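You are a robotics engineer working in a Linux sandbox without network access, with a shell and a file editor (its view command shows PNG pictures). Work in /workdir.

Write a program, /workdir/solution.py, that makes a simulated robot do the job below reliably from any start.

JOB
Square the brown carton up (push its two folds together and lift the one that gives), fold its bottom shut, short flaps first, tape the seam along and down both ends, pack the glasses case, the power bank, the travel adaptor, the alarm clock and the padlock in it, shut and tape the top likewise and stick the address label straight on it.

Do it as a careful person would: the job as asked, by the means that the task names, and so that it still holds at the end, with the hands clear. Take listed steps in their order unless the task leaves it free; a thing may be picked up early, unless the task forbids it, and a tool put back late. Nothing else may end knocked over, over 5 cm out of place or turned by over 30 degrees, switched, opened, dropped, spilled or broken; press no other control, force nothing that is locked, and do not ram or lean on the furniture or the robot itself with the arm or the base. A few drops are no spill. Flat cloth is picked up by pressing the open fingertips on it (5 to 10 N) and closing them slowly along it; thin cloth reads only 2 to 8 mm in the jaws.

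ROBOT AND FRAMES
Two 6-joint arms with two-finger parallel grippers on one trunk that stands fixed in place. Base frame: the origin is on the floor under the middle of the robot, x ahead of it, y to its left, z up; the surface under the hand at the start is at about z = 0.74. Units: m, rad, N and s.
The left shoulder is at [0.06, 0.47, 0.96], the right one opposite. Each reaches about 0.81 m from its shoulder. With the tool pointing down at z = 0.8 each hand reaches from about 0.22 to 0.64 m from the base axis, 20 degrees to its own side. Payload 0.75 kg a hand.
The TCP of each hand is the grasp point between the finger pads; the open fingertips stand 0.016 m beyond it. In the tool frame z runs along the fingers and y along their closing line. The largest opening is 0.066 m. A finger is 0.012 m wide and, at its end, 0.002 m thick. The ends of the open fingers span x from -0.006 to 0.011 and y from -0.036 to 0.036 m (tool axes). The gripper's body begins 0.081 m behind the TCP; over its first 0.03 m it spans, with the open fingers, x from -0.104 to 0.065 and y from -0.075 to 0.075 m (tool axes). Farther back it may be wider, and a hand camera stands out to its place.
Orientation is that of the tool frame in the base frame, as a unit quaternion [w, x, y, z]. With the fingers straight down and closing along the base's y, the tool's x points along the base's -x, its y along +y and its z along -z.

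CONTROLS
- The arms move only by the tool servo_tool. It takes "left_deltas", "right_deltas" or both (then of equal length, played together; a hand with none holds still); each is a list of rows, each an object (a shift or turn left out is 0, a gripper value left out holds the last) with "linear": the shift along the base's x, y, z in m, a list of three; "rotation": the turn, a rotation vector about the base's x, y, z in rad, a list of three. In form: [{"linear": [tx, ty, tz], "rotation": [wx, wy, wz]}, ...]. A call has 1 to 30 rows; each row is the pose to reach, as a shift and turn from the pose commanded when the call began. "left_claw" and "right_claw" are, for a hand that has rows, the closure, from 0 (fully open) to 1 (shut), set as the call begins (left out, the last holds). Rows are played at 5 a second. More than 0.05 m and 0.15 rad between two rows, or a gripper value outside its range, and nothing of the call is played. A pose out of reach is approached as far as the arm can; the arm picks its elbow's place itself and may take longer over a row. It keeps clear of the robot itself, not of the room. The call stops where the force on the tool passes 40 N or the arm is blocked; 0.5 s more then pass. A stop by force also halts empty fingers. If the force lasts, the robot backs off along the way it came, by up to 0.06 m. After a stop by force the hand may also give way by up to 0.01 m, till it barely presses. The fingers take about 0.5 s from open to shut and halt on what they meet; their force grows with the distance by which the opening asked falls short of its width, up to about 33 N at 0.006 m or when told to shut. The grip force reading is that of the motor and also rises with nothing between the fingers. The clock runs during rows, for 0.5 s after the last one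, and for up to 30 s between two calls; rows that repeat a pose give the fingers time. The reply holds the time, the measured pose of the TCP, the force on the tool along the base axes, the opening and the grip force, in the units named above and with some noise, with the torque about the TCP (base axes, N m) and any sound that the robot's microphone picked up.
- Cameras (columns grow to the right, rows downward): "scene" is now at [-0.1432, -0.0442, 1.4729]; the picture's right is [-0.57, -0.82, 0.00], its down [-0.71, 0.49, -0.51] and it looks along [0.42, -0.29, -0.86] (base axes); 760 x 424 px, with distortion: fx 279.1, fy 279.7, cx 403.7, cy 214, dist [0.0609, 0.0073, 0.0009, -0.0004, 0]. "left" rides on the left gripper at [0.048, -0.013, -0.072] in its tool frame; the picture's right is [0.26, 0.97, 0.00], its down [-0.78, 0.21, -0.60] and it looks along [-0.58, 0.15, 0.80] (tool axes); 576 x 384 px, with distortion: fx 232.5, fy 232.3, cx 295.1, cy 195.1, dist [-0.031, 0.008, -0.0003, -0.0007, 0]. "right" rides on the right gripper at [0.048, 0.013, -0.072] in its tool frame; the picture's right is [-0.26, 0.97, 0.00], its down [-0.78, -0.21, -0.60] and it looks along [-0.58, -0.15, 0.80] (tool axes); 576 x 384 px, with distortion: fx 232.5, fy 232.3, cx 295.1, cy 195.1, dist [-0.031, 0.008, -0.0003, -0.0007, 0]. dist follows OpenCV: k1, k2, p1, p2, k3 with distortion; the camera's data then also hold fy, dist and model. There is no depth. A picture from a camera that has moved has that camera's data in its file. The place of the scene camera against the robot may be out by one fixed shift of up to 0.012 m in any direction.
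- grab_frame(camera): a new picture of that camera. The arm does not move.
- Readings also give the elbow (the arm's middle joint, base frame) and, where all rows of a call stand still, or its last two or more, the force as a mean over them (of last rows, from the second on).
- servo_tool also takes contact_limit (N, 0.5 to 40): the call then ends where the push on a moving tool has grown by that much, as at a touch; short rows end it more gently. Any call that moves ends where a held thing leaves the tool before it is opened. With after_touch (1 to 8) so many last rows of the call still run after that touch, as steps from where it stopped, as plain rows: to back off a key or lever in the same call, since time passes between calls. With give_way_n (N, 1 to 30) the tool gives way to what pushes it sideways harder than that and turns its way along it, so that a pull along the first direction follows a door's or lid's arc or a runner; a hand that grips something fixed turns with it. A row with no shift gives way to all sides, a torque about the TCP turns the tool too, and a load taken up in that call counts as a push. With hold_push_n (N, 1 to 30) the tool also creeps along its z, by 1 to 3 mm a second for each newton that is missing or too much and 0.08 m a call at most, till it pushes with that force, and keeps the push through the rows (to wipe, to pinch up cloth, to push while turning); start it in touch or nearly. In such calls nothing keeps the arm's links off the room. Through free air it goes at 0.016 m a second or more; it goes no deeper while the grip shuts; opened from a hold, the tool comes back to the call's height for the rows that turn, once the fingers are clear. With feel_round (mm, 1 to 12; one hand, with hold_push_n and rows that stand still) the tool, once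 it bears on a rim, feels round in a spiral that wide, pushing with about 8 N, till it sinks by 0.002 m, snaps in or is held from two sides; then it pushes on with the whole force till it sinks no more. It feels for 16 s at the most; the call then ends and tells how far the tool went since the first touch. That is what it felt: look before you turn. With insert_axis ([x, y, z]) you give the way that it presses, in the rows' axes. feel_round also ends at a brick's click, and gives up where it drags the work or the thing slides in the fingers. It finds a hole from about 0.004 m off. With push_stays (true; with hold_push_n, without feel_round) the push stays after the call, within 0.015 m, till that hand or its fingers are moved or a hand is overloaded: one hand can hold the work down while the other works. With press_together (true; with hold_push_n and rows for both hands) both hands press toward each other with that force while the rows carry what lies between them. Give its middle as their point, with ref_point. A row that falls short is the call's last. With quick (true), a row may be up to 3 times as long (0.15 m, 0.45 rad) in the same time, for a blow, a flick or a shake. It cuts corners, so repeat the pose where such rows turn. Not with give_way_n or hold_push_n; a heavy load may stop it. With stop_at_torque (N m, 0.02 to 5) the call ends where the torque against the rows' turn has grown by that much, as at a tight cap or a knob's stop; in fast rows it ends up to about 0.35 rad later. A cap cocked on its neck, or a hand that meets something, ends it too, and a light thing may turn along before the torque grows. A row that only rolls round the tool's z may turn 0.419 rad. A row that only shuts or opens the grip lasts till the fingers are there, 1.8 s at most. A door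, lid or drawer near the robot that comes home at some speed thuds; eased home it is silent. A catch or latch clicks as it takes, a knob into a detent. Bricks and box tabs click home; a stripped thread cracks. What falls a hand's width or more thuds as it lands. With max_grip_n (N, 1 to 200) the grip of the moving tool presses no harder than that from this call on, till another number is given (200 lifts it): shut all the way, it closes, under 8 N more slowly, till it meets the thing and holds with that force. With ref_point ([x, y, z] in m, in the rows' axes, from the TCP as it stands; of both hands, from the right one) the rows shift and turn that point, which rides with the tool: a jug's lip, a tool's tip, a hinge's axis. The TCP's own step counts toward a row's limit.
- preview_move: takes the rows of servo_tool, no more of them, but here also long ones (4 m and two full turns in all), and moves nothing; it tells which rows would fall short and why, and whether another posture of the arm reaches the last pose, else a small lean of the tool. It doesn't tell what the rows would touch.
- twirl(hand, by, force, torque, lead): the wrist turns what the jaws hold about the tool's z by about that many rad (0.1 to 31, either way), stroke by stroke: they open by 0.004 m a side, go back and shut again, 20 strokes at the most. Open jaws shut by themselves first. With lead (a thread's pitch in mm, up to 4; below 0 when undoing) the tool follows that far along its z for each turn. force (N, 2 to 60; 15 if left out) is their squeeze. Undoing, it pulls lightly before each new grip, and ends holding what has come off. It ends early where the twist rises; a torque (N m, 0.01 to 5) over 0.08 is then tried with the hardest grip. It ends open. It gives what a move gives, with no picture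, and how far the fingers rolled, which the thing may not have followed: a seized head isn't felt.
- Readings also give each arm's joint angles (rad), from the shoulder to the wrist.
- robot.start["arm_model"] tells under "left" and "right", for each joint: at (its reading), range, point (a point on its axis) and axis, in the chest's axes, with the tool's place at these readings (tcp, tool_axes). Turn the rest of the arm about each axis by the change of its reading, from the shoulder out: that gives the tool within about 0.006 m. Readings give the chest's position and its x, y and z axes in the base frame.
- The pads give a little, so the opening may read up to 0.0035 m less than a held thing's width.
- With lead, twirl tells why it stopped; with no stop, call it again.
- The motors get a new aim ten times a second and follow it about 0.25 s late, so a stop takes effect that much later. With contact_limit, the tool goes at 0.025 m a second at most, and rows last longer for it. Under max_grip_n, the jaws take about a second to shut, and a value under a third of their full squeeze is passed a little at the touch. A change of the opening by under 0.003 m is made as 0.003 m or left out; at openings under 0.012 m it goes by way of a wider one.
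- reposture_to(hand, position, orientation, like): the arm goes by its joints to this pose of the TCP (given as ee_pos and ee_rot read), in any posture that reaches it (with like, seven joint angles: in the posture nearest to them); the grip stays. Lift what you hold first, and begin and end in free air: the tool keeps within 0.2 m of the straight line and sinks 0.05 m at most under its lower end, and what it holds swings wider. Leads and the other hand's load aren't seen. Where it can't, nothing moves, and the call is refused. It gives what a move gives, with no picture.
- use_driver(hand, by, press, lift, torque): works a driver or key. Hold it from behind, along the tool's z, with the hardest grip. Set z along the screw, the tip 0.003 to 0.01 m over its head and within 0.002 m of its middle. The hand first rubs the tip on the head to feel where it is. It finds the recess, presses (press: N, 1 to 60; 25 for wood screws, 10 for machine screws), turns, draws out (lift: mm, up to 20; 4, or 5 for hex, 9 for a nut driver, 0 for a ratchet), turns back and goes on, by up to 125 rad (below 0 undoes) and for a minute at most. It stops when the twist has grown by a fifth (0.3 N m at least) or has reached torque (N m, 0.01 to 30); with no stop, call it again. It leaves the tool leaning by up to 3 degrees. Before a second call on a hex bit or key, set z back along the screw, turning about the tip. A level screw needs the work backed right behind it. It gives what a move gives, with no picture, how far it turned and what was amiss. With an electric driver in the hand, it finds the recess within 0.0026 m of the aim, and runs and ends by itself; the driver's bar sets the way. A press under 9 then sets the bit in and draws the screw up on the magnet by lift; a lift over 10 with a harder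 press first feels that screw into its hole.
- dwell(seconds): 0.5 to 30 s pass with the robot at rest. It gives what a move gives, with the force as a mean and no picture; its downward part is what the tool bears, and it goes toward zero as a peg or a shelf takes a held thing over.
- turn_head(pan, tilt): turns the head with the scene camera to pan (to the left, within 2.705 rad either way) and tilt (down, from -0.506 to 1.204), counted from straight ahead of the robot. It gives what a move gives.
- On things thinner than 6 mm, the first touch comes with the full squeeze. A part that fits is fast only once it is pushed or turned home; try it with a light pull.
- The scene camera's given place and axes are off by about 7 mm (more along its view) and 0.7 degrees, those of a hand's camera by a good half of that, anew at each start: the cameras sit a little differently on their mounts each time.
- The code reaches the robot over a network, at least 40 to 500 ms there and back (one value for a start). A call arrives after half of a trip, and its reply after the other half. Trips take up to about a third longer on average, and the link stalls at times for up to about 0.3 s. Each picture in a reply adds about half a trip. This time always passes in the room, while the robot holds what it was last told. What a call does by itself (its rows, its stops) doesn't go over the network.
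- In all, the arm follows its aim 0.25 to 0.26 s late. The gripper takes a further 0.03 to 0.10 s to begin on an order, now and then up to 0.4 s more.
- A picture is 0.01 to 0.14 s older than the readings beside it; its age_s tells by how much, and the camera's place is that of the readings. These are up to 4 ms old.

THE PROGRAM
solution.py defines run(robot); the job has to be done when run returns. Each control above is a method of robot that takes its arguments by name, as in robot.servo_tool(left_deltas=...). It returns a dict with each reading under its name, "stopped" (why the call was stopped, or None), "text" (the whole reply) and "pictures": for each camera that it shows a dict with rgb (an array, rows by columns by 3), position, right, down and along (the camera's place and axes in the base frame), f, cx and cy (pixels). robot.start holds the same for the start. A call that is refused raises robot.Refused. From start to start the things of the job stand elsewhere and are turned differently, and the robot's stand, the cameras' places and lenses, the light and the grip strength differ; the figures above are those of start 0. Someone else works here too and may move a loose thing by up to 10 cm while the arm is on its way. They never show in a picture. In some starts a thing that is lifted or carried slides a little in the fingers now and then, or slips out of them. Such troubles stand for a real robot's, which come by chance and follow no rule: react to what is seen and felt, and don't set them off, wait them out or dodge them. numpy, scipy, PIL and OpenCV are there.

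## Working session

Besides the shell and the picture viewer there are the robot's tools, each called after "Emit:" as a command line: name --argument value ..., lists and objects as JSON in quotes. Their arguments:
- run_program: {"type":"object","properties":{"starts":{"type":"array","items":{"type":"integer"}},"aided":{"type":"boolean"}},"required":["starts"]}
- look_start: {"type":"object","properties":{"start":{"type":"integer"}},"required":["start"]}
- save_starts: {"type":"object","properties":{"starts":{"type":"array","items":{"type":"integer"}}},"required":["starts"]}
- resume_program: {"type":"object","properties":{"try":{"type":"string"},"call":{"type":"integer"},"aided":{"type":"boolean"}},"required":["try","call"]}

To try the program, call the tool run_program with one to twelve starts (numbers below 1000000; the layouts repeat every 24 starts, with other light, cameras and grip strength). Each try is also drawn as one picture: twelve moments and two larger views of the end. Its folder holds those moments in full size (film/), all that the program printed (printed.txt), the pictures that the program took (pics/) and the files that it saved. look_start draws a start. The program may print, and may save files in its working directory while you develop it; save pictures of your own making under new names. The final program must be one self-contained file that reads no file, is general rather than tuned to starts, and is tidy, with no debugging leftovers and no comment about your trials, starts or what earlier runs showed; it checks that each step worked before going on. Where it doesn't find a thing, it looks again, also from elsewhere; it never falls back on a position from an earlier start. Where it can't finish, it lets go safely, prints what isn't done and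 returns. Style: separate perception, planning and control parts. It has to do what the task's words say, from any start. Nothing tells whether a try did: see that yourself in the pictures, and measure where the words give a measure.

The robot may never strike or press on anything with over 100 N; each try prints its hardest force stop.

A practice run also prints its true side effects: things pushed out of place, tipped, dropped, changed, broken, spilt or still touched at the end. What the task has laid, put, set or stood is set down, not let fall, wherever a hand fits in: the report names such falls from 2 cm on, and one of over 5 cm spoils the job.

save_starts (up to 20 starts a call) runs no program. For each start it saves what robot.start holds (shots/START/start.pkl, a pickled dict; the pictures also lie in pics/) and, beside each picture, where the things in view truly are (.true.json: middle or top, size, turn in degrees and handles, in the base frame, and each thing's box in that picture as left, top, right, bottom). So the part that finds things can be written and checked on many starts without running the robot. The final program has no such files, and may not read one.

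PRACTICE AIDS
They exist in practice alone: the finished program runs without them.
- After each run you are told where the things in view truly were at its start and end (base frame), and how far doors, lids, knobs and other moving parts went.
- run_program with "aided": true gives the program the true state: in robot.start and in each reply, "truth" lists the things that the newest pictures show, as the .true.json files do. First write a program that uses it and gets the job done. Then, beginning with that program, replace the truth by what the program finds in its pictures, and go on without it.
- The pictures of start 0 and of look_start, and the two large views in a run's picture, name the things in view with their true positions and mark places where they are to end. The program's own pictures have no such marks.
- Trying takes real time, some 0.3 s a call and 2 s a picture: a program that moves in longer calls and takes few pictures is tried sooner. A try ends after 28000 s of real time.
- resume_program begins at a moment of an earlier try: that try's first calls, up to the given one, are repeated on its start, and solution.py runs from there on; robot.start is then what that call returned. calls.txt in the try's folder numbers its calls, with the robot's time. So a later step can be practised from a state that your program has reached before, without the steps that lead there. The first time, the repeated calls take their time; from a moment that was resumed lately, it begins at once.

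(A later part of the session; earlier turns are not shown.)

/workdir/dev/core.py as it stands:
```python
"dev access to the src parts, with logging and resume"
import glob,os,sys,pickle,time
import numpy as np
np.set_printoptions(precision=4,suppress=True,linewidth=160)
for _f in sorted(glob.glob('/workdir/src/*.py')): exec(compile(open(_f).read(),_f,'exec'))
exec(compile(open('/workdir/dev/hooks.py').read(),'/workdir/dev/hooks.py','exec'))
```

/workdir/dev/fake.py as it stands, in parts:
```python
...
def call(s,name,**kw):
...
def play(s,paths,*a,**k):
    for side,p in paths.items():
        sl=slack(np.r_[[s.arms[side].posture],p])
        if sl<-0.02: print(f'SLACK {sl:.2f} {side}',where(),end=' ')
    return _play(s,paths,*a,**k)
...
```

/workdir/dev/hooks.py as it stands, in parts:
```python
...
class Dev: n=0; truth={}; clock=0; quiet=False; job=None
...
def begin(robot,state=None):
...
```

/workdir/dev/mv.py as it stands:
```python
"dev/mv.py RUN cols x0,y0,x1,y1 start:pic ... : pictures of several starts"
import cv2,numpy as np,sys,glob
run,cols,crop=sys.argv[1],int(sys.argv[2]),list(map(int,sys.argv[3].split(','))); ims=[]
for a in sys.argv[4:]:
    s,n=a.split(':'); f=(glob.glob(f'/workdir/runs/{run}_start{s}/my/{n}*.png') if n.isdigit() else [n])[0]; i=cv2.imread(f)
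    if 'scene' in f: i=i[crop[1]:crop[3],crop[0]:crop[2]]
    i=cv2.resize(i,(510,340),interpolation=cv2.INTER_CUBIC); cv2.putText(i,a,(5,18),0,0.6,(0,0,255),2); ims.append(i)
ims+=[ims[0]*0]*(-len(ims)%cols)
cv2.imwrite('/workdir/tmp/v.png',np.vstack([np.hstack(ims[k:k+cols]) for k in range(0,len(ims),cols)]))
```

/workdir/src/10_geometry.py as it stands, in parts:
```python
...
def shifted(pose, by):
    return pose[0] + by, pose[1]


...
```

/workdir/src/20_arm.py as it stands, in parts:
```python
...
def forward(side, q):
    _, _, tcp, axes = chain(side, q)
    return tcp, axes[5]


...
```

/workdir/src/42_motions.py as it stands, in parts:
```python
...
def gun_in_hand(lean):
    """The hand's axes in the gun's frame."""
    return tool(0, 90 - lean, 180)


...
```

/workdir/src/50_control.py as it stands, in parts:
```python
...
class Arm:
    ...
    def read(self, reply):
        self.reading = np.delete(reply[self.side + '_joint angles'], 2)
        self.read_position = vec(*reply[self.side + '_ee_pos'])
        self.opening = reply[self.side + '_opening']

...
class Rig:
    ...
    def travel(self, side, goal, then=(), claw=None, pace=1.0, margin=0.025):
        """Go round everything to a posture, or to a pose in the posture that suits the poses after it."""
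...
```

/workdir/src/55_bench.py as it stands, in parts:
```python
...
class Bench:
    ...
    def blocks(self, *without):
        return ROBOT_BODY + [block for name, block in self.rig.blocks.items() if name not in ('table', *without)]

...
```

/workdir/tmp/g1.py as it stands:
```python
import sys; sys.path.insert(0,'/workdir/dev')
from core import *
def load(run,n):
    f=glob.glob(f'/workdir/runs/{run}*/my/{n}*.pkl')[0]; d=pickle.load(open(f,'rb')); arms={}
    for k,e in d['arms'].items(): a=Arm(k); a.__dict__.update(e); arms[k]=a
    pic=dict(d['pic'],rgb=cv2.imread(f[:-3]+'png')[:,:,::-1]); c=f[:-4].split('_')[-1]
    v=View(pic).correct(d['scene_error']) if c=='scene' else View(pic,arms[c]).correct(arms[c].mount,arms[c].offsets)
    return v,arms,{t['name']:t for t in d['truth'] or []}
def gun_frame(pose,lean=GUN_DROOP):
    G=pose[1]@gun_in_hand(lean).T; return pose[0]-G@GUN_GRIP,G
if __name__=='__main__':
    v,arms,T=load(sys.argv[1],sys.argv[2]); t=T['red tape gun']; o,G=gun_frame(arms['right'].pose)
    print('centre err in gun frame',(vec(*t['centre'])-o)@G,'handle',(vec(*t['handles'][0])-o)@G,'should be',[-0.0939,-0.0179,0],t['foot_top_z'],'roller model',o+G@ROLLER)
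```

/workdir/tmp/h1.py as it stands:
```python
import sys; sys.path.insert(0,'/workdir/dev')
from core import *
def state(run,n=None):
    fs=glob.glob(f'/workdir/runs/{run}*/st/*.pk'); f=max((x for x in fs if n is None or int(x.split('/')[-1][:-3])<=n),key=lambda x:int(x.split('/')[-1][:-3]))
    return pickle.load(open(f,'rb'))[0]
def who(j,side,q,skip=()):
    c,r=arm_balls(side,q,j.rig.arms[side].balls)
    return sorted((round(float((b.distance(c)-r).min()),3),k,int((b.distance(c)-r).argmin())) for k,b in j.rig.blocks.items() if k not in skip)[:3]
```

```bash
cd /workdir; grep -E -A3 '^\[(33[0-5]) ' runs/115_start1/log.txt | grep -v '^--' | cut -c1-150 | tail -14; echo; grep -E -A2 '^\[(38[7-9]|39[0-2]) ' runs/115_start2/log.txt | grep -v '^--'| cut -c1-150 | tail -14;  grep -h "out of reach" runs/115*/log.txt | cut -c1-190; ls runs/115_start1/my | grep -E '^3[4-6].*png' | tr '\n' ' ';  ls runs/115_start2/my | grep -E '^4[01].*png'| tr '\n' ' '
```

```text
[330 t=760] l p=[ 0.432 -0.097  0.95 ] e=[0 0 3] re=[0 0 0] f=[-3  2 16] op=0.0134
[330 t=760] r p=[ 0.304 -0.045  1.085] e=[ 0  1 -1] re=[0 0 0] f=[ 2 17 -1] op=0.0221
[331 t=762] l p=[ 0.432 -0.097  0.95 ] e=[0 0 3] re=[0 0 0] f=[-3  2 16] op=0.0134
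[331 t=762] r p=[ 0.304 -0.046  1.172] e=[ 0 -1  1] re=[1 0 0] f=[ -2 -15 -12] op=0.0221
   >> 331 heard: snap
[332 t=768] l p=[ 0.432 -0.097  0.95 ] e=[0 0 3] re=[0 0 0] f=[-2  2 16] op=0.0134
[332 t=768] r p=[ 0.439 -0.279  1.22 ] e=[ 1 -1  1] re=[ 0 -1  0] f=[ -8  -3 -14] op=0.0218
[333 t=770] l p=[ 0.432 -0.097  0.95 ] e=[0 0 4] re=[0 0 0] f=[-3  3  5] op=0.0134
[334 t=772] l p=[ 0.401 -0.047  0.985] e=[-1 -1 -2] re=[0 0 0] f=[  9 -10  -4] op=0.0134
[335 t=775] r p=[ 0.553 -0.442  1.107] e=[ 90 381 295] re=[-79 -24  97] f=[-5  1 -3] op=0.0
   >> 335 heard: thud
   >> 335 stopped in row 10 (right hand): the held thing left the tool; the commanded pose is now the measured one
tape_shut: stopped in row 10 (right hand): the held thing left the tool; the commanded pose is now the measured one

[387 t=830] l p=[ 0.434 -0.1    0.95 ] e=[-1  0  3] re=[0 0 0] f=[ 0  1 18] op=0.0136
[387 t=830] r p=[ 0.309 -0.033  1.081] e=[ 0  2 -1] re=[0 0 0] f=[ 3 20  1] op=0.022
[388 t=832] l p=[ 0.434 -0.1    0.95 ] e=[-1  0  3] re=[0 0 0] f=[ 1  1 18] op=0.0136
[388 t=832] r p=[ 0.309 -0.035  1.168] e=[0 0 1] re=[0 0 0] f=[ -3 -18 -13] op=0.022
[389 t=838] l p=[ 0.434 -0.1    0.95 ] e=[0 0 3] re=[0 0 0] f=[ 0  0 17] op=0.0136
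[389 t=838] r p=[ 0.445 -0.267  1.217] e=[1 0 1] re=[0 0 0] f=[-10  -5 -14] op=0.022
   >> 389 heard: snap
[390 t=840] l p=[ 0.434 -0.1    0.95 ] e=[ 0 -1  4] re=[0 0 0] f=[-3  4  4] op=0.0136
[391 t=842] l p=[ 0.404 -0.05   0.986] e=[ 0 -2 -1] re=[0 0 0] f=[ 10 -11  -5] op=0.0136
[392 t=846] r p=[ 0.585 -0.537  1.021] e=[ 83 246 209] re=[-50 -18  65] f=[ 3 -1  1] op=0.0
   >> 392 heard: thud
   >> 392 stopped in row 17 (right hand): the held thing left the tool; the commanded pose is now the measured one
   >> 129 left hand out of reach, approached as far as the arm can: row 7 (row 7: joint 2 at its end (1 is at the shoulder); short by 0.005 m and 0.052 rad)
   >> 341 left hand out of reach, approached as far as the arm can: row 13 (row 13: the arm can't take that pose from this posture; short by 0.037 m and 0.105 r
   >> 398 left hand out of reach, approached as far as the arm can: row 12 (row 12: the arm can't take that pose from this posture; short by 0.006 m and 0.017 r
   >> 117 left hand out of reach, approached as far as the arm can: row 1 (row 1: the arm can't take that pose from this posture; short by 0.0 m and 0.052 rad)
   >> 222 left hand out of reach, approached as far as the arm can: row 13 (row 13: the arm can't take that pose from this posture; short by 0.037 m and 0.105 r
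   >> 203 right hand out of reach, approached as far as the arm can: row 4 (row 4: joint 4, 6 at its end (1 is at the shoulder); short by 0.016 m and 0.07 rad)
   >> 210 right hand out of reach, approached as far as the arm can: row 18 (row 18: the arm can't take that pose from this posture; short by 0.007 m and 0.035 
   >> 217 right hand out of reach, approached as far as the arm can: row 2 (row 2: the arm can't take that pose from this posture; short by 0.009 m and 0.07 rad
   >> 238 right hand out of reach, approached as far as the arm can: row 4 (row 4: joint 4, 6 at its end (1 is at the shoulder); short by 0.016 m and 0.07 rad)
   >> 245 right hand out of reach, approached as far as the arm can: row 18 (row 18: the arm can't take that pose from this posture; short by 0.009 m and 0.052 
   >> 252 right hand out of reach, approached as far as the arm can: row 2 (row 2: the arm can't take that pose from this posture; short by 0.013 m and 0.087 ra
   >> 273 right hand out of reach, approached as far as the arm can: row 4 (row 4: joint 4, 6 at its end (1 is at the shoulder); short by 0.016 m and 0.07 rad)
   >> 280 right hand out of reach, approached as far as the arm can: row 18 (row 18: the arm can't take that pose from this posture; short by 0.009 m and 0.052 
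   >> 287 right hand out of reach, approached as far as the arm can: row 2 (row 2: the arm can't take that pose from this posture; short by 0.008 m and 0.052 ra
   >> 294 right hand out of reach, approached as far as the arm can: row 2 (row 2: the arm can't take that pose from this posture; short by 0.008 m and 0.07 rad
   >> 315 right hand out of reach, approached as far as the arm can: row 4 (row 4: joint 4, 6 at its end (1 is at the shoulder); short by 0.016 m and 0.07 rad)
   >> 322 right hand out of reach, approached as far as the arm can: row 18 (row 18: the arm can't take that pose from this posture; short by 0.009 m and 0.052 
   >> 343 right hand out of reach, approached as far as the arm can: row 4 (row 4: joint 4, 6 at its end (1 is at the shoulder); short by 0.016 m and 0.07 rad)
   >> 365 right hand out of reach, approached as far as the arm can: row 4 (row 4: joint 4, 6 at its end (1 is at the shoulder); short by 0.016 m and 0.07 rad)
   >> 372 right hand out of reach, approached as far as the arm can: row 18 (row 18: the arm can't take that pose from this posture; short by 0.007 m and 0.035 
   >> 379 right hand out of reach, approached as far as the arm can: row 2 (row 2: the arm can't take that pose from this posture; short by 0.009 m and 0.07 rad
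   >> 400 right hand out of reach, approached as far as the arm can: row 4 (row 4: joint 4, 6 at its end (1 is at the shoulder); short by 0.016 m and 0.07 rad)
   >> 407 right hand out of reach, approached as far as the arm can: row 18 (row 18: the arm can't take that pose from this posture; short by 0.009 m and 0.052 
   >> 428 right hand out of reach, approached as far as the arm can: row 4 (row 4: joint 4, 6 at its end (1 is at the shoulder); short by 0.016 m and 0.07 rad)
   >> 435 right hand out of reach, approached as far as the arm can: row 18 (row 18: the arm can't take that pose from this posture; short by 0.006 m and 0.035 
   >> 455 right hand out of reach, approached as far as the arm can: row 1 (row 1: the arm can't take that pose from this posture; short by 0.009 m and 0.017 ra
   >> 476 right hand out of reach, approached as far as the arm can: row 4 (row 4: joint 4, 6 at its end (1 is at the shoulder); short by 0.016 m and 0.07 rad)
   >> 498 right hand out of reach, approached as far as the arm can: row 4 (row 4: joint 4, 6 at its end (1 is at the shoulder); short by 0.016 m and 0.07 rad)
   >> 520 right hand out of reach, approached as far as the arm can: row 4 (row 4: joint 4, 6 at its end (1 is at the shoulder); short by 0.016 m and 0.07 rad)
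   >> 542 right hand out of reach, approached as far as the arm can: row 4 (row 4: joint 4, 6 at its end (1 is at the shoulder); short by 0.016 m and 0.07 rad)
   >> 549 right hand out of reach, approached as far as the arm can: row 18 (row 18: the arm can't take that pose from this posture; short by 0.007 m and 0.035 
   >> 556 right hand out of reach, approached as far as the arm can: row 2 (row 2: the arm can't take that pose from this posture; short by 0.013 m and 0.087 ra
   >> 577 right hand out of reach, approached as far as the arm can: row 4 (row 4: joint 4, 6 at its end (1 is at the shoulder); short by 0.016 m and 0.07 rad)
   >> 584 right hand out of reach, approached as far as the arm can: row 18 (row 18: the arm can't take that pose from this posture; short by 0.009 m and 0.052 
   >> 605 right hand out of reach, approached as far as the arm can: row 4 (row 4: joint 4, 6 at its end (1 is at the shoulder); short by 0.016 m and 0.07 rad)
   >> 612 right hand out of reach, approached as far as the arm can: row 18 (row 18: the arm can't take that pose from this posture; short by 0.007 m and 0.035 
   >> 619 right hand out of reach, approached as far as the arm can: row 2 (row 2: the arm can't take that pose from this posture; short by 0.014 m and 0.087 ra
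   >> 640 right hand out of reach, approached as far as the arm can: row 4 (row 4: joint 4, 6 at its end (1 is at the shoulder); short by 0.012 m and 0.07 rad)
   >> 647 right hand out of reach, approached as far as the arm can: row 18 (row 18: the arm can't take that pose from this posture; short by 0.005 m and 0.035 
   >> 668 right hand out of reach, approached as far as the arm can: row 4 (row 4: joint 4, 6 at its end (1 is at the shoulder); short by 0.016 m and 0.07 rad)
   >> 675 right hand out of reach, approached as far as the arm can: row 18 (row 18: the arm can't take that pose from this posture; short by 0.009 m and 0.052 
   >> 682 right hand out of reach, approached as far as the arm can: row 2 (row 2: the arm can't take that pose from this posture; short by 0.013 m and 0.087 ra
   >> 703 right hand out of reach, approached as far as the arm can: row 4 (row 4: joint 4, 6 at its end (1 is at the shoulder); short by 0.016 m and 0.07 rad)
   >> 710 right hand out of reach, approached as far as the arm can: row 19 (row 19: the arm can't take that pose from this posture; short by 0.023 m and 0.122 
   >> 731 right hand out of reach, approached as far as the arm can: row 4 (row 4: joint 4, 6 at its end (1 is at the shoulder); short by 0.016 m and 0.07 rad)
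   >> 738 right hand out of reach, approached as far as the arm can: row 18 (row 18: the arm can't take that pose from this posture; short by 0.009 m and 0.052 
   >> 764 right hand out of reach, approached as far as the arm can: row 3 (row 3: joint 4, 6 at its end (1 is at the shoulder); short by 0.014 m and 0.07 rad)
   >> 786 right hand out of reach, approached as far as the arm can: row 4 (row 4: joint 4, 6 at its end (1 is at the shoulder); short by 0.016 m and 0.07 rad)
   >> 808 right hand out of reach, approached as far as the arm can: row 4 (row 4: joint 4, 6 at its end (1 is at the shoulder); short by 0.012 m and 0.07 rad)
   >> 815 right hand out of reach, approached as far as the arm can: row 19 (row 19: the arm can't take that pose from this posture; short by 0.024 m and 0.122 
   >> 836 right hand out of reach, approached as far as the arm can: row 4 (row 4: joint 4, 6 at its end (1 is at the shoulder); short by 0.016 m and 0.07 rad)
   >> 843 right hand out of reach, approached as far as the arm can: row 18 (row 18: the arm can't take that pose from this posture; short by 0.006 m and 0.035 
   >> 863 right hand out of reach, approached as far as the arm can: row 1 (row 1: the arm can't take that pose from this posture; short by 0.009 m and 0.017 ra
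   >> 884 right hand out of reach, approached as far as the arm can: row 4 (row 4: joint 4, 6 at its end (1 is at the shoulder); short by 0.016 m and 0.07 rad)
   >> 891 right hand out of reach, approached as far as the arm can: row 18 (row 18: the arm can't take that pose from this posture; short by 0.007 m and 0.035 
   >> 898 right hand out of reach, approached as far as the arm can: row 2 (row 2: the arm can't take that pose from this posture; short by 0.01 m and 0.07 rad)
   >> 919 right hand out of reach, approached as far as the arm can: row 4 (row 4: joint 4, 6 at its end (1 is at the shoulder); short by 0.016 m and 0.07 rad)
   >> 926 right hand out of reach, approached as far as the arm can: row 18 (row 18: the arm can't take that pose from this posture; short by 0.009 m and 0.052 
   >> 947 right hand out of reach, approached as far as the arm can: row 4 (row 4: joint 4, 6 at its end (1 is at the shoulder); short by 0.016 m and 0.07 rad)
   >> 954 right hand out of reach, approached as far as the arm can: row 18 (row 18: the arm can't take that pose from this posture; short by 0.007 m and 0.035 
   >> 975 right hand out of reach, approached as far as the arm can: row 4 (row 4: joint 4, 6 at its end (1 is at the shoulder); short by 0.016 m and 0.07 rad)
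   >> 982 right hand out of reach, approached as far as the arm can: row 18 (row 18: the arm can't take that pose from this posture; short by 0.007 m and 0.035 
   >> 1002 right hand out of reach, approached as far as the arm can: row 1 (row 1: the arm can't take that pose from this posture; short by 0.009 m and 0.017 ra
   >> 1023 right hand out of reach, approached as far as the arm can: row 4 (row 4: joint 4, 6 at its end (1 is at the shoulder); short by 0.016 m and 0.07 rad)
   >> 1030 right hand out of reach, approached as far as the arm can: row 18 (row 18: the arm can't take that pose from this posture; short by 0.009 m and 0.052 
   >> 1051 right hand out of reach, approached as far as the arm can: row 4 (row 4: joint 4, 6 at its end (1 is at the shoulder); short by 0.012 m and 0.07 rad)
   >> 1073 right hand out of reach, approached as far as the arm can: row 4 (row 4: joint 4, 6 at its end (1 is at the shoulder); short by 0.012 m and 0.07 rad)
   >> 1094 right hand out of reach, approached as far as the arm can: row 1 (row 1: the arm can't take that pose from this posture; short by 0.009 m and 0.017 ra
   >> 1115 right hand out of reach, approached as far as the arm can: row 4 (row 4: joint 4, 6 at its end (1 is at the shoulder); short by 0.016 m and 0.07 rad)
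   >> 1137 right hand out of reach, approached as far as the arm can: row 4 (row 4: joint 4, 6 at its end (1 is at the shoulder); short by 0.016 m and 0.07 rad)
   >> 1144 right hand out of reach, approached as far as the arm can: row 18 (row 18: the arm can't take that pose from this posture; short by 0.007 m and 0.035 
   >> 1165 right hand out of reach, approached as far as the arm can: row 4 (row 4: joint 4, 6 at its end (1 is at the shoulder); short by 0.016 m and 0.07 rad)
   >> 1187 right hand out of reach, approached as far as the arm can: row 4 (row 4: joint 4, 6 at its end (1 is at the shoulder); short by 0.016 m and 0.07 rad)
   >> 1194 right hand out of reach, approached as far as the arm can: row 18 (row 18: the arm can't take that pose from this posture; short by 0.009 m and 0.052 
   >> 1201 right hand out of reach, approached as far as the arm can: row 2 (row 2: the arm can't take that pose from this posture; short by 0.008 m and 0.052 ra
   >> 1222 right hand out of reach, approached as far as the arm can: row 4 (row 4: joint 4, 6 at its end (1 is at the shoulder); short by 0.016 m and 0.07 rad)
   >> 1244 right hand out of reach, approached as far as the arm can: row 4 (row 4: joint 4, 6 at its end (1 is at the shoulder); short by 0.016 m and 0.07 rad)
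   >> 1268 right hand out of reach, approached as far as the arm can: row 1 (row 1: the arm can't take that pose from this posture; short by 0.008 m and 0.0 rad)
   >> 1289 right hand out of reach, approached as far as the arm can: row 4 (row 4: joint 4, 6 at its end (1 is at the shoulder); short by 0.016 m and 0.07 rad)
   >> 1296 right hand out of reach, approached as far as the arm can: row 18 (row 18: the arm can't take that pose from this posture; short by 0.007 m and 0.035 
   >> 1316 right hand out of reach, approached as far as the arm can: row 1 (row 1: the arm can't take that pose from this posture; short by 0.009 m and 0.017 ra
   >> 1336 right hand out of reach, approached as far as the arm can: row 1 (row 1: the arm can't take that pose from this posture; short by 0.009 m and 0.017 ra
   >> 1357 right hand out of reach, approached as far as the arm can: row 4 (row 4: joint 4, 6 at its end (1 is at the shoulder); short by 0.016 m and 0.07 rad)
   >> 1364 right hand out of reach, approached as far as the arm can: row 18 (row 18: the arm can't take that pose from this posture; short by 0.006 m and 0.035 
   >> 1384 right hand out of reach, approached as far as the arm can: row 1 (row 1: the arm can't take that pose from this posture; short by 0.009 m and 0.017 ra
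   >> 1405 right hand out of reach, approached as far as the arm can: row 4 (row 4: joint 4, 6 at its end (1 is at the shoulder); short by 0.016 m and 0.07 rad)
   >> 1412 right hand out of reach, approached as far as the arm can: row 18 (row 18: the arm can't take that pose from this posture; short by 0.007 m and 0.035 
   >> 1419 right hand out of reach, approached as far as the arm can: row 2 (row 2: the arm can't take that pose from this posture; short by 0.014 m and 0.087 ra
   >> 1440 right hand out of reach, approached as far as the arm can: row 4 (row 4: joint 4, 6 at its end (1 is at the shoulder); short by 0.016 m and 0.07 rad)
   >> 1447 right hand out of reach, approached as far as the arm can: row 18 (row 18: the arm can't take that pose from this posture; short by 0.007 m and 0.035 
   >> 1468 right hand out of reach, approached as far as the arm can: row 4 (row 4: joint 4, 6 at its end (1 is at the shoulder); short by 0.016 m and 0.07 rad)
   >> 1489 right hand out of reach, approached as far as the arm can: row 1 (row 1: the arm can't take that pose from this posture; short by 0.009 m and 0.017 ra
   >> 1509 right hand out of reach, approached as far as the arm can: row 1 (row 1: the arm can't take that pose from this posture; short by 0.009 m and 0.017 ra
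   >> 1530 right hand out of reach, approached as far as the arm can: row 4 (row 4: joint 4, 6 at its end (1 is at the shoulder); short by 0.016 m and 0.07 rad)
   >> 1552 right hand out of reach, approached as far as the arm can: row 4 (row 4: joint 4, 6 at its end (1 is at the shoulder); short by 0.016 m and 0.07 rad)
   >> 1559 right hand out of reach, approached as far as the arm can: row 18 (row 18: the arm can't take that pose from this posture; short by 0.007 m and 0.035 
   >> 1566 right hand out of reach, approached as far as the arm can: row 2 (row 2: the arm can't take that pose from this posture; short by 0.015 m and 0.087 ra
   >> 1587 right hand out of reach, approached as far as the arm can: row 4 (row 4: joint 4, 6 at its end (1 is at the shoulder); short by 0.016 m and 0.07 rad)
   >> 1594 right hand out of reach, approached as far as the arm can: row 18 (row 18: the arm can't take that pose from this posture; short by 0.007 m and 0.035 
   >> 1601 right hand out of reach, approached as far as the arm can: row 2 (row 2: the arm can't take that pose from this posture; short by 0.008 m and 0.052 ra
   >> 1622 right hand out of reach, approached as far as the arm can: row 4 (row 4: joint 4, 6 at its end (1 is at the shoulder); short by 0.016 m and 0.07 rad)
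   >> 1629 right hand out of reach, approached as far as the arm can: row 18 (row 18: the arm can't take that pose from this posture; short by 0.009 m and 0.052 
   >> 1650 right hand out of reach, approached as far as the arm can: row 4 (row 4: joint 4, 6 at its end (1 is at the shoulder); short by 0.012 m and 0.07 rad)
   >> 1657 right hand out of reach, approached as far as the arm can: row 18 (row 18: the arm can't take that pose from this posture; short by 0.006 m and 0.035 
   >> 1678 right hand out of reach, approached as far as the arm can: row 4 (row 4: joint 4, 6 at its end (1 is at the shoulder); short by 0.016 m and 0.07 rad)
   >> 1685 right hand out of reach, approached as far as the arm can: row 18 (row 18: the arm can't take that pose from this posture; short by 0.007 m and 0.035 
   >> 1706 right hand out of reach, approached as far as the arm can: row 4 (row 4: joint 4, 6 at its end (1 is at the shoulder); short by 0.016 m and 0.07 rad)
   >> 1713 right hand out of reach, approached as far as the arm can: row 18 (row 18: the arm can't take that pose from this posture; short by 0.009 m and 0.052 
   >> 1734 right hand out of reach, approached as far as the arm can: row 4 (row 4: joint 4, 6 at its end (1 is at the shoulder); short by 0.016 m and 0.07 rad)
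   >> 1741 right hand out of reach, approached as far as the arm can: row 18 (row 18: the arm can't take that pose from this posture; short by 0.008 m and 0.035 
   >> 1748 right hand out of reach, approached as far as the arm can: row 2 (row 2: joint 4, 6 at its end (1 is at the shoulder); short by 0.015 m and 0.087 rad)
   >> 1769 right hand out of reach, approached as far as the arm can: row 4 (row 4: joint 4, 6 at its end (1 is at the shoulder); short by 0.016 m and 0.07 rad)
   >> 1776 right hand out of reach, approached as far as the arm can: row 18 (row 18: the arm can't take that pose from this posture; short by 0.009 m and 0.052 
   >> 1802 right hand out of reach, approached as far as the arm can: row 3 (row 3: joint 4, 6 at its end (1 is at the shoulder); short by 0.014 m and 0.07 rad)
   >> 1809 right hand out of reach, approached as far as the arm can: row 18 (row 18: the arm can't take that pose from this posture; short by 0.009 m and 0.052 
352_scene.png 353_scene.png 354_right.png 356_right.png 360_scene.png 361_scene.png 364_right.png 409_scene.png 410_scene.png 411_right.png 413_right.png 417_scene.png 
```

```bash
cd /workdir; python3 dev/mv.py 115 3 200,20,760,400 1:360 1:364 2:417 ; cat > tmp/a6.py <<'E'
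from h1 import *
from g1 import load
for run,ns in (('115_start1',(352,360,364)),('115_start2',(409,417))):
    for n in ns:
        t=load(run,n)[2].get('red tape gun'); print(run,n,t and {k:t[k] for k in t if k in('centre','yaw','tilt','handles')})
    print(state(run).gun_home)
E
cd tmp; python3 a6.py; cd ..; grep -h -B1 "left the tool; the c" runs/11[25]*/log.txt | grep -v '^--' | grep '>>.*stopped' | cut -c1-60 | tr '\n' ' '; for r in 115_start1 115_start2 112_start16; do grep -E ' r p=.* op=0.0(1[5-9]|2)' runs/$r/log.txt | awk '{print $NF}' | sed 's/op=0.0//' | tr '\n' ' ' | cut -c1-500; echo; done
```

```text
115_start1 352 None
115_start1 360 None
115_start1 364 {'centre': [0.693, -0.617, 0.786], 'yaw': -67.0, 'tilt': 90, 'handles': [[0.658, -0.534, 0.758]]}
(0.4950, -0.7984, 11.6)
115_start2 409 None
115_start2 417 None
(0.5308, -0.7542, 20.9)
   >> 84 stopped in row 7 (right hand): the held thing left     >> 357 stopped in row 27 (right hand): the held thing lef    >> 495 stopped in row 5 (right hand): the held thing left    >> 532 stopped in row 4 (right hand): the held thing left    >> 335 stopped in row 10 (right hand): the held thing lef    >> 58 stopped in row 4 (right hand): the held thing left     >> 59 stopped in row 1 (right hand): the held thing left     >> 392 stopped in row 17 (right hand): the held thing lef    >> 451 stopped in row 4 (left hand): the held thing left     >> 445 stopped in row 4 (right hand): the held thing left 218 218 218 218 218 218 218 218 218 218 221 221 22 218 218 218 218 218 218 218 218 218 218 218 218 218 218 218 218 22 221 221 221 218 26 26 

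217 217 217 217 217 217 217 217 217 217 22 22 22 22 22 22 22 22 217 217 217 217 217 217 217 217 217 217 217 217 217 217 217 217 217 217 217 217 217 217 217 217 217 217 217 217 217 217 217 217 22 217 22 22 22 22 22 261 261 

22 218 218 22 218 218 218 218 22 22 222 22 22 22 22 218 218 218 218 218 218 218 218 22 218 218 218 218 218 218 218 218 218 22 22 22 218 218 22 224 224 227 224 224 22 22 218 218 22 22 218 218 218 218 22 229 229 222 218 218 218 218 218 218 218 218 218 218 218 218 218 218 218 218 218 231 231 231 227 227 222 218 218 
```

View /workdir/tmp/v.png

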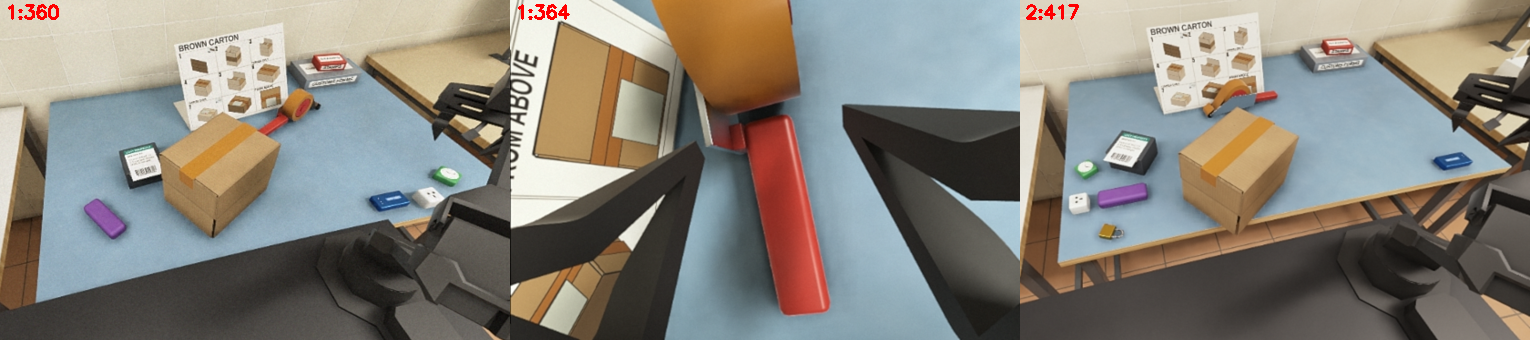

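```bash
cd /workdir; cat > tmp/a7.py <<'E'
from h1 import *
for run,n,row in (('115_start1',334,10),('115_start2',391,17),('115_start7',None,0)):
    if n is None:
        L=open(f'/workdir/runs/{run}/log.txt').read().split('\n'); i=[k for k,l in enumerate(L) if 'snap' in l][0]; n=int([l for l in L[i:] if ' l p=' in l and 'e=' in l and '0.98' in l][0][1:].split()[0])
    j=state(run,n); R=j.rig.right; got=[]
    j.rig.play=lambda paths,*a,**k:got.extend(paths['right'])
    g=R.taken[2]
    try: j.rig.travel('right',shifted(g,0.05*Z),[g],margin=0.01)
    except Exception as e: pass
    print(run,n,len(got),'card',j.rig.blocks['card'].frame)
    for k,q in list(enumerate(got))[1::4]:
        p,A=forward('right',q); G=A@gun_in_hand(GUN_DROOP).T
        print(' ',k+1,p.round(2),'roller',(p+A@R.push_point).round(2),'g in gun',(-G[2]).round(1),who(j,'right',q)[:2])
E
cd tmp; python3 a7.py | sed 's/  */ /g'
```

```text
115_start1 334 30 card (0.7260, -0.2800, 7.3)
 2 [ 0.47 -0.3 1.19] roller [ 0.44 -0.25 1.02] g in gun [ 1. 0.2 -0. ] [(0.071, 'carton', 22), (0.223, 'card', 20)]
 6 [ 0.52 -0.37 1.14] roller [ 0.48 -0.27 1. ] g in gun [ 0.9 0.4 -0.2] [(0.044, 'carton', 22), (0.183, 'card', 20)]
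 10 [ 0.55 -0.45 1.1 ] roller [ 0.54 -0.3 0.99] g in gun [ 0.7 0.6 -0.3] [(0.031, 'carton', 22), (0.155, 'card', 20)]
 14 [ 0.57 -0.51 1.06] roller [ 0.59 -0.35 0.98] g in gun [ 0.6 0.6 -0.5] [(0.044, 'carton', 22), (0.123, 'card', 22)]
 18 [ 0.57 -0.59 1. ] roller [ 0.65 -0.43 0.95] g in gun [ 0.4 0.6 -0.7] [(0.082, 'card', 22), (0.126, 'carton', 22)]
 22 [ 0.55 -0.68 0.93] roller [ 0.68 -0.55 0.92] g in gun [ 0.2 0.5 -0.9] [(0.064, 'card', 22), (0.119, 'table', 20)]
 26 [ 0.52 -0.76 0.87] roller [ 0.68 -0.68 0.88] g in gun [ 0.1 0.3 -1. ] [(0.075, 'table', 20), (0.078, 'card', 22)]
 30 [ 0.46 -0.82 0.81] roller [ 0.64 -0.82 0.82] g in gun [-0. -0. -1.] [(0.026, 'table', 20), (0.049, 'alarm clock', 13)]
115_start2 391 29 card (0.8040, -0.1517, -1.1)
 2 [ 0.47 -0.29 1.19] roller [ 0.44 -0.24 1.02] g in gun [ 1. 0.1 -0. ] [(0.067, 'carton', 22), (0.263, 'table', 22)]
 6 [ 0.52 -0.35 1.14] roller [ 0.48 -0.25 0.99] g in gun [ 0.9 0.4 -0.2] [(0.039, 'carton', 22), (0.236, 'table', 22)]
 10 [ 0.56 -0.42 1.09] roller [ 0.54 -0.28 0.98] g in gun [ 0.7 0.6 -0.4] [(0.026, 'carton', 22), (0.209, 'card', 20)]
 14 [ 0.58 -0.48 1.06] roller [ 0.59 -0.32 0.97] g in gun [ 0.6 0.6 -0.5] [(0.021, 'carton', 22), (0.187, 'card', 20)]
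 18 [ 0.59 -0.57 0.99] roller [ 0.65 -0.4 0.94] g in gun [ 0.4 0.6 -0.7] [(0.098, 'carton', 22), (0.134, 'card', 22)]
 22 [ 0.57 -0.65 0.92] roller [ 0.69 -0.51 0.91] g in gun [ 0.2 0.4 -0.9] [(0.093, 'card', 22), (0.11, 'table', 20)]
 26 [ 0.54 -0.73 0.86] roller [ 0.7 -0.64 0.86] g in gun [ 0.1 0.2 -1. ] [(0.063, 'table', 20), (0.121, 'card', 22)]
115_start7 328 34 card (0.7860, -0.1032, 1.8)
 2 [ 0.45 -0.26 1.19] roller [ 0.42 -0.2 1.02] g in gun [ 1. 0.2 -0. ] [(0.074, 'carton', 22), (0.27, 'table', 22)]
 6 [ 0.49 -0.26 1.17] roller [ 0.44 -0.13 1.05] g in gun [ 0.8 0.6 -0. ] [(0.09, 'carton', 22), (0.267, 'card', 20)]
 10 [ 0.53 -0.29 1.15] roller [ 0.5 -0.12 1.1 ] g in gun [ 0.5 0.9 -0.1] [(0.103, 'carton', 20), (0.227, 'card', 20)]
 14 [ 0.57 -0.33 1.14] roller [ 0.57 -0.15 1.13] g in gun [ 0.2 0.9 -0.2] [(0.111, 'carton', 20), (0.191, 'card', 20)]
 18 [ 0.61 -0.4 1.1 ] roller [ 0.67 -0.23 1.14] g in gun [-0.1 0.9 -0.4] [(0.097, 'carton', 20), (0.13, 'card', 20)]
 22 [ 0.63 -0.48 1.04] roller [ 0.75 -0.37 1.11] g in gun [-0.2 0.7 -0.7] [(0.069, 'card', 21), (0.114, 'carton', 20)]
 26 [ 0.62 -0.57 0.97] roller [ 0.78 -0.52 1.04] g in gun [-0.3 0.5 -0.8] [(0.035, 'card', 22), (0.147, 'carton', 8)]
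 30 [ 0.58 -0.65 0.89] roller [ 0.76 -0.68 0.94] g in gun [-0.2 0.2 -1. ] [(0.102, 'table', 13), (0.128, 'travel adaptor', 13)]
 34 [ 0.52 -0.71 0.81] roller [ 0.68 -0.8 0.82] g in gun [-0. 0. -1.] [(0.026, 'table', 20), (0.072, 'travel adaptor', 13)]
```

```bash
cd /workdir; cat > solution.py <<'E'
import sys; sys.path.insert(0,'/workdir/dev')
from core import *
def run(robot):
    j=begin(robot,(115,334,'start1')); Dev.job=j; rig=j.rig; R=rig.right
    def show():
        for c in ('scene','right'):
            rig.call('grab_frame',camera=c); t=Dev.truth.get('red tape gun')
            if t and t['n']==Dev.n:
                p,A=R.pose; G=A@gun_in_hand(GUN_DROOP).T; c0=vec(*t['centre']); h=vec(*t['handles'][0])
                print('GUN',Dev.n,c,'centre',(((c0-p)@G+GUN_GRIP)*1000).round(),'handle',(((h-p)@G+GUN_GRIP)*1000).round(),R.opening)
    got=[]; play=rig.play
    rig.play=lambda paths,*a,**k:got.extend(paths['right'])
    g=R.taken[2]; rp=rig.reposture; rig.reposture=lambda *a:None
    rig.travel('right',shifted(g,0.05*Z),[g],margin=0.01)
    show()
    for k in range(0,len(got),6):
        play({'right':got[k:k+6]}); show()
E
```

```text
(no output)
```

Emit:
resume_program --try "115_start1" --call 334 --aided true

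```text
start 1: the program crashed; ended at 774 s after 3 calls; force stops 0; side effects: post gun is still touched; picture: runs/116_start1/film.png
truly, at the start (base frame, m): brown carton middle [0.371, -0.369, 0.742], turned -69.0 degrees; glasses case middle [0.406, 0.087, 0.757], turned 31.0 degrees; brown carton inside top [0.332, -0.384, 0.841], turned -69.0 degrees; power bank middle [0.284, -0.102, 0.751], turned 144.0 degrees; travel adaptor middle [0.307, -0.19, 0.759], turned 92.0 degrees; alarm clock middle [0.445, -0.071, 0.752], turned -160.0 degrees; padlock middle [0.606, -0.265, 0.749], turned 17.0 degrees; address label middle [0.544, -0.049, 0.815], turned -84.0 degrees; brown carton left wall middle [0.361, -0.343, 0.749], turned to 2.0 degrees (shut 90.0, open 0.0); brown carton left bottom flap middle [0.274, -0.377, 0.749], turned to 0.0 degrees (shut 90.0, open 0.0); brown carton front bottom flap middle [0.28, -0.405, 0.742], turned to 0.0 degrees (shut 90.0, open 0.0); brown carton left top flap middle [0.448, -0.309, 0.749], turned to 0.0 degrees (shut 90.0, open 0.0); brown carton front top flap middle [0.462, -0.333, 0.742], turned to 0.0 degrees (shut 90.0, open 0.0); brown carton back wall middle [0.442, -0.551, 0.752], turned to 178.0 degrees (shut 90.0, open 0.0); brown carton back bottom flap middle [0.351, -0.586, 0.752], turned to 0.0 degrees (shut 90.0, open 0.0); brown carton back top flap middle [0.533, -0.515, 0.752], turned to 0.0 degrees (shut 90.0, open 0.0)
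truly, at the end (base frame, m): brown carton middle [0.335, -0.305, 0.886], turned -60.0 degrees; glasses case middle [0.406, 0.087, 0.757], turned 31.0 degrees; brown carton inside top [0.421, -0.255, 0.929], turned -60.0 degrees; power bank middle [0.268, -0.72, 0.751], turned 90.0 degrees; travel adaptor middle [0.248, -0.82, 0.759], turned 90.0 degrees; alarm clock middle [0.309, -0.939, 0.752], turned -151.0 degrees; address label middle [0.544, -0.049, 0.815], turned -84.0 degrees; red tape gun middle [0.509, -0.363, 1.096], turned 109.0 degrees; brown carton left wall middle [0.357, -0.145, 0.886], turned to 89.9 degrees (shut 90.0, open 0.0); brown carton left bottom flap middle [0.382, -0.188, 0.931], turned to 89.9 degrees (shut 90.0, open 0.0); brown carton back bottom flap middle [0.464, -0.23, 0.934], turned to 90.2 degrees (shut 90.0, open 0.0); brown carton left top flap middle [0.357, -0.145, 0.793], turned to 0.0 degrees (shut 90.0, open 0.0); brown carton front bottom flap middle [0.377, -0.28, 0.934], turned to 90.2 degrees (shut 90.0, open 0.0); label feeder middle [0.562, -0.047, 0.777], turned -84.0 degrees; brown carton front top flap middle [0.336, -0.304, 0.789], turned to 1.9 degrees (shut 90.0, open 0.0)
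truly, parts that move: brown carton left wall turns from 90 (shut) to 0 (open) degrees: 2 at the start, 2 to 135 on the way, 89.9 at the end; brown carton left bottom flap turns from 90 (shut) to 0 (open) degrees: 0 at the start, 0 to 107.9 on the way, 89.9 at the end; brown carton front bottom flap turns from 90 (shut) to 0 (open) degrees: 0 at the start, -0.3 to 90.3 on the way, 90.2 at the end; brown carton left top flap turns from 90 (shut) to 0 (open) degrees: 0 at the start, 0 to 0 on the way, 0 at the end; brown carton front top flap turns from 90 (shut) to 0 (open) degrees: 0 at the start, -2.1 to 6.4 on the way, 1.9 at the end; brown carton back wall turns from 90 (shut) to 0 (open) degrees: 178 at the start, 45 to 178 on the way, 90.1 at the end; brown carton back bottom flap turns from 90 (shut) to 0 (open) degrees: 0 at the start, 0 to 90.2 on the way, 90.2 at the end; brown carton back top flap turns from 90 (shut) to 0 (open) degrees: 0 at the start, -0.4 to 3.9 on the way, 0.1 at the end
Traceback (most recent call last):
  File "solution.py", line 17, in run
    play({'right':got[k:k+6]}); show()
    ~~~~^^^^^^^^^^^^^^^^^^^^^^
  File "/workdir/dev/hooks.py", line 25, in g
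    finally: save(s)
             ~~~~^^^
  File "/workdir/dev/hooks.py", line 21, in save
    pickle.dump((Dev.job or rig,Dev.n,Dev.truth),open(f'st/{Dev.n}.pk','wb')); rig.robot=rb
    ~~~~~~~~~~~^^^^^^^^^^^^^^^^^^^^^^^^^^^^^^^^^^^^^^^^^^^^^^^^^^^^^^^^^^^^^^
AttributeError: Can't get local object 'run.<locals>.<lambda>'
```

```bash
cd /workdir; grep GUN runs/116_start1/log.txt; sed -i 's/^    show()$/    del rig.play, rig.reposture; show()/' solution.py; cat > tmp/a8.py <<'E'
from h1 import *
from g1 import load
for pk in sorted(glob.glob('/workdir/runs/115*/my/*scene.pkl')):
    d=pickle.load(open(pk,'rb')); a=d['arms']['right']
    if not(a['taken'] and a['taken'][0]=='gun'): continue
    R=Arm('right'); R.__dict__.update(a); t={t['name']:t for t in d['truth']}.get('red tape gun')
    if not t: continue
    p,A=R.pose; G=A@gun_in_hand(GUN_DROOP).T; c0=vec(*t['centre']); h=vec(*t['handles'][0])
    print(pk[14:32],'centre',(((c0-p)@G+GUN_GRIP)*1000).round(),'handle',(((h-p)@G+GUN_GRIP)*1000).round())
E
cd tmp; python3 a8.py
```

```text
GUN 335 scene centre [11. -0. -4.] handle [-83. -16.  -3.] 0.0218
GUN 336 right centre [11. -0. -4.] handle [-83. -16.  -3.] 0.0218
115_start1/my/298_ centre [ 7.  0. -4.] handle [-86. -16.  -4.]
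115_start2/my/332_ centre [ 1.  2. -6.] handle [-92. -15. -16.]
115_start3/my/306_ centre [ 2. -1.  5.] handle [-91. -18.   9.]
115_start4/my/318_ centre [ 1. -0.  3.] handle [-92. -18.  -7.]
115_start4/my/685_ centre [2. 0. 4.] handle [-90. -16.  -7.]
115_start5/my/272_ centre [-0.  2.  5.] handle [-94. -16.  -5.]
115_start6/my/266_ centre [ 3.  3. -1.] handle [-91. -14.   0.]
115_start6/my/662_ centre [ 9.  2. -2.] handle [-84. -13.  -1.]
115_start7/my/282_ centre [ 1. -2.  5.] handle [-92. -20.  -2.]
115_start7/my/643_ centre [ 1. -2.  5.] handle [-92. -19.  -1.]
```

Emit:
resume_program --try "115_start1" --call 334 --aided true

```text
start 1: the program ran to its end; ended at 783 s after 17 calls; force stops 0; side effects: post gun is still touched; picture: runs/117_start1/film.png
truly, at the start (base frame, m): brown carton middle [0.371, -0.369, 0.742], turned -69.0 degrees; glasses case middle [0.406, 0.087, 0.757], turned 31.0 degrees; brown carton inside top [0.332, -0.384, 0.841], turned -69.0 degrees; power bank middle [0.284, -0.102, 0.751], turned 144.0 degrees; travel adaptor middle [0.307, -0.19, 0.759], turned 92.0 degrees; alarm clock middle [0.445, -0.071, 0.752], turned -160.0 degrees; padlock middle [0.606, -0.265, 0.749], turned 17.0 degrees; address label middle [0.544, -0.049, 0.815], turned -84.0 degrees; brown carton left wall middle [0.361, -0.343, 0.749], turned to 2.0 degrees (shut 90.0, open 0.0); brown carton left bottom flap middle [0.274, -0.377, 0.749], turned to 0.0 degrees (shut 90.0, open 0.0); brown carton front bottom flap middle [0.28, -0.405, 0.742], turned to 0.0 degrees (shut 90.0, open 0.0); brown carton left top flap middle [0.448, -0.309, 0.749], turned to 0.0 degrees (shut 90.0, open 0.0); brown carton front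 top flap middle [0.462, -0.333, 0.742], turned to 0.0 degrees (shut 90.0, open 0.0); brown carton back wall middle [0.442, -0.551, 0.752], turned to 178.0 degrees (shut 90.0, open 0.0); brown carton back bottom flap middle [0.351, -0.586, 0.752], turned to 0.0 degrees (shut 90.0, open 0.0); brown carton back top flap middle [0.533, -0.515, 0.752], turned to 0.0 degrees (shut 90.0, open 0.0)
truly, at the end (base frame, m): brown carton middle [0.335, -0.305, 0.886], turned -60.0 degrees; glasses case middle [0.406, 0.087, 0.757], turned 31.0 degrees; brown carton inside top [0.421, -0.255, 0.929], turned -60.0 degrees; power bank middle [0.268, -0.72, 0.751], turned 90.0 degrees; travel adaptor middle [0.248, -0.82, 0.759], turned 90.0 degrees; alarm clock middle [0.309, -0.939, 0.752], turned -151.0 degrees; address label middle [0.544, -0.049, 0.815], turned -84.0 degrees; red tape gun middle [0.515, -0.794, 0.819], turned 11.0 degrees; brown carton left wall middle [0.357, -0.145, 0.886], turned to 89.9 degrees (shut 90.0, open 0.0); brown carton left bottom flap middle [0.382, -0.188, 0.931], turned to 89.9 degrees (shut 90.0, open 0.0); brown carton back bottom flap middle [0.464, -0.23, 0.934], turned to 90.2 degrees (shut 90.0, open 0.0); brown carton back wall middle [0.507, -0.205, 0.886], turned to 90.1 degrees (shut 90.0, open 0.0); brown carton left top flap middle [0.357, -0.145, 0.793], turned to 0.0 degrees (shut 90.0, open 0.0); brown carton front bottom flap middle [0.377, -0.28, 0.934], turned to 90.2 degrees (shut 90.0, open 0.0); label feeder middle [0.562, -0.047, 0.777], turned -84.0 degrees; brown carton back top flap middle [0.507, -0.205, 0.789], turned to 0.1 degrees (shut 90.0, open 0.0)
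truly, parts that move: brown carton left wall turns from 90 (shut) to 0 (open) degrees: 2 at the start, 2 to 89.9 on the way, 89.9 at the end; brown carton left bottom flap turns from 90 (shut) to 0 (open) degrees: 0 at the start, 0 to 89.9 on the way, 89.9 at the end; brown carton front bottom flap turns from 90 (shut) to 0 (open) degrees: 0 at the start, 0 to 90.2 on the way, 90.2 at the end; brown carton left top flap turns from 90 (shut) to 0 (open) degrees: 0 at the start, 0 to 0 on the way, 0 at the end; brown carton front top flap turns from 90 (shut) to 0 (open) degrees: 0 at the start, 0 to 1.9 on the way, 1.9 at the end; brown carton back wall turns from 90 (shut) to 0 (open) degrees: 178 at the start, 90.1 to 178 on the way, 90.1 at the end; brown carton back bottom flap turns from 90 (shut) to 0 (open) degrees: 0 at the start, 0 to 90.2 on the way, 90.2 at the end; brown carton back top flap turns from 90 (shut) to 0 (open) degrees: 0 at the start, 0 to 0.1 on the way, 0.1 at the end
```

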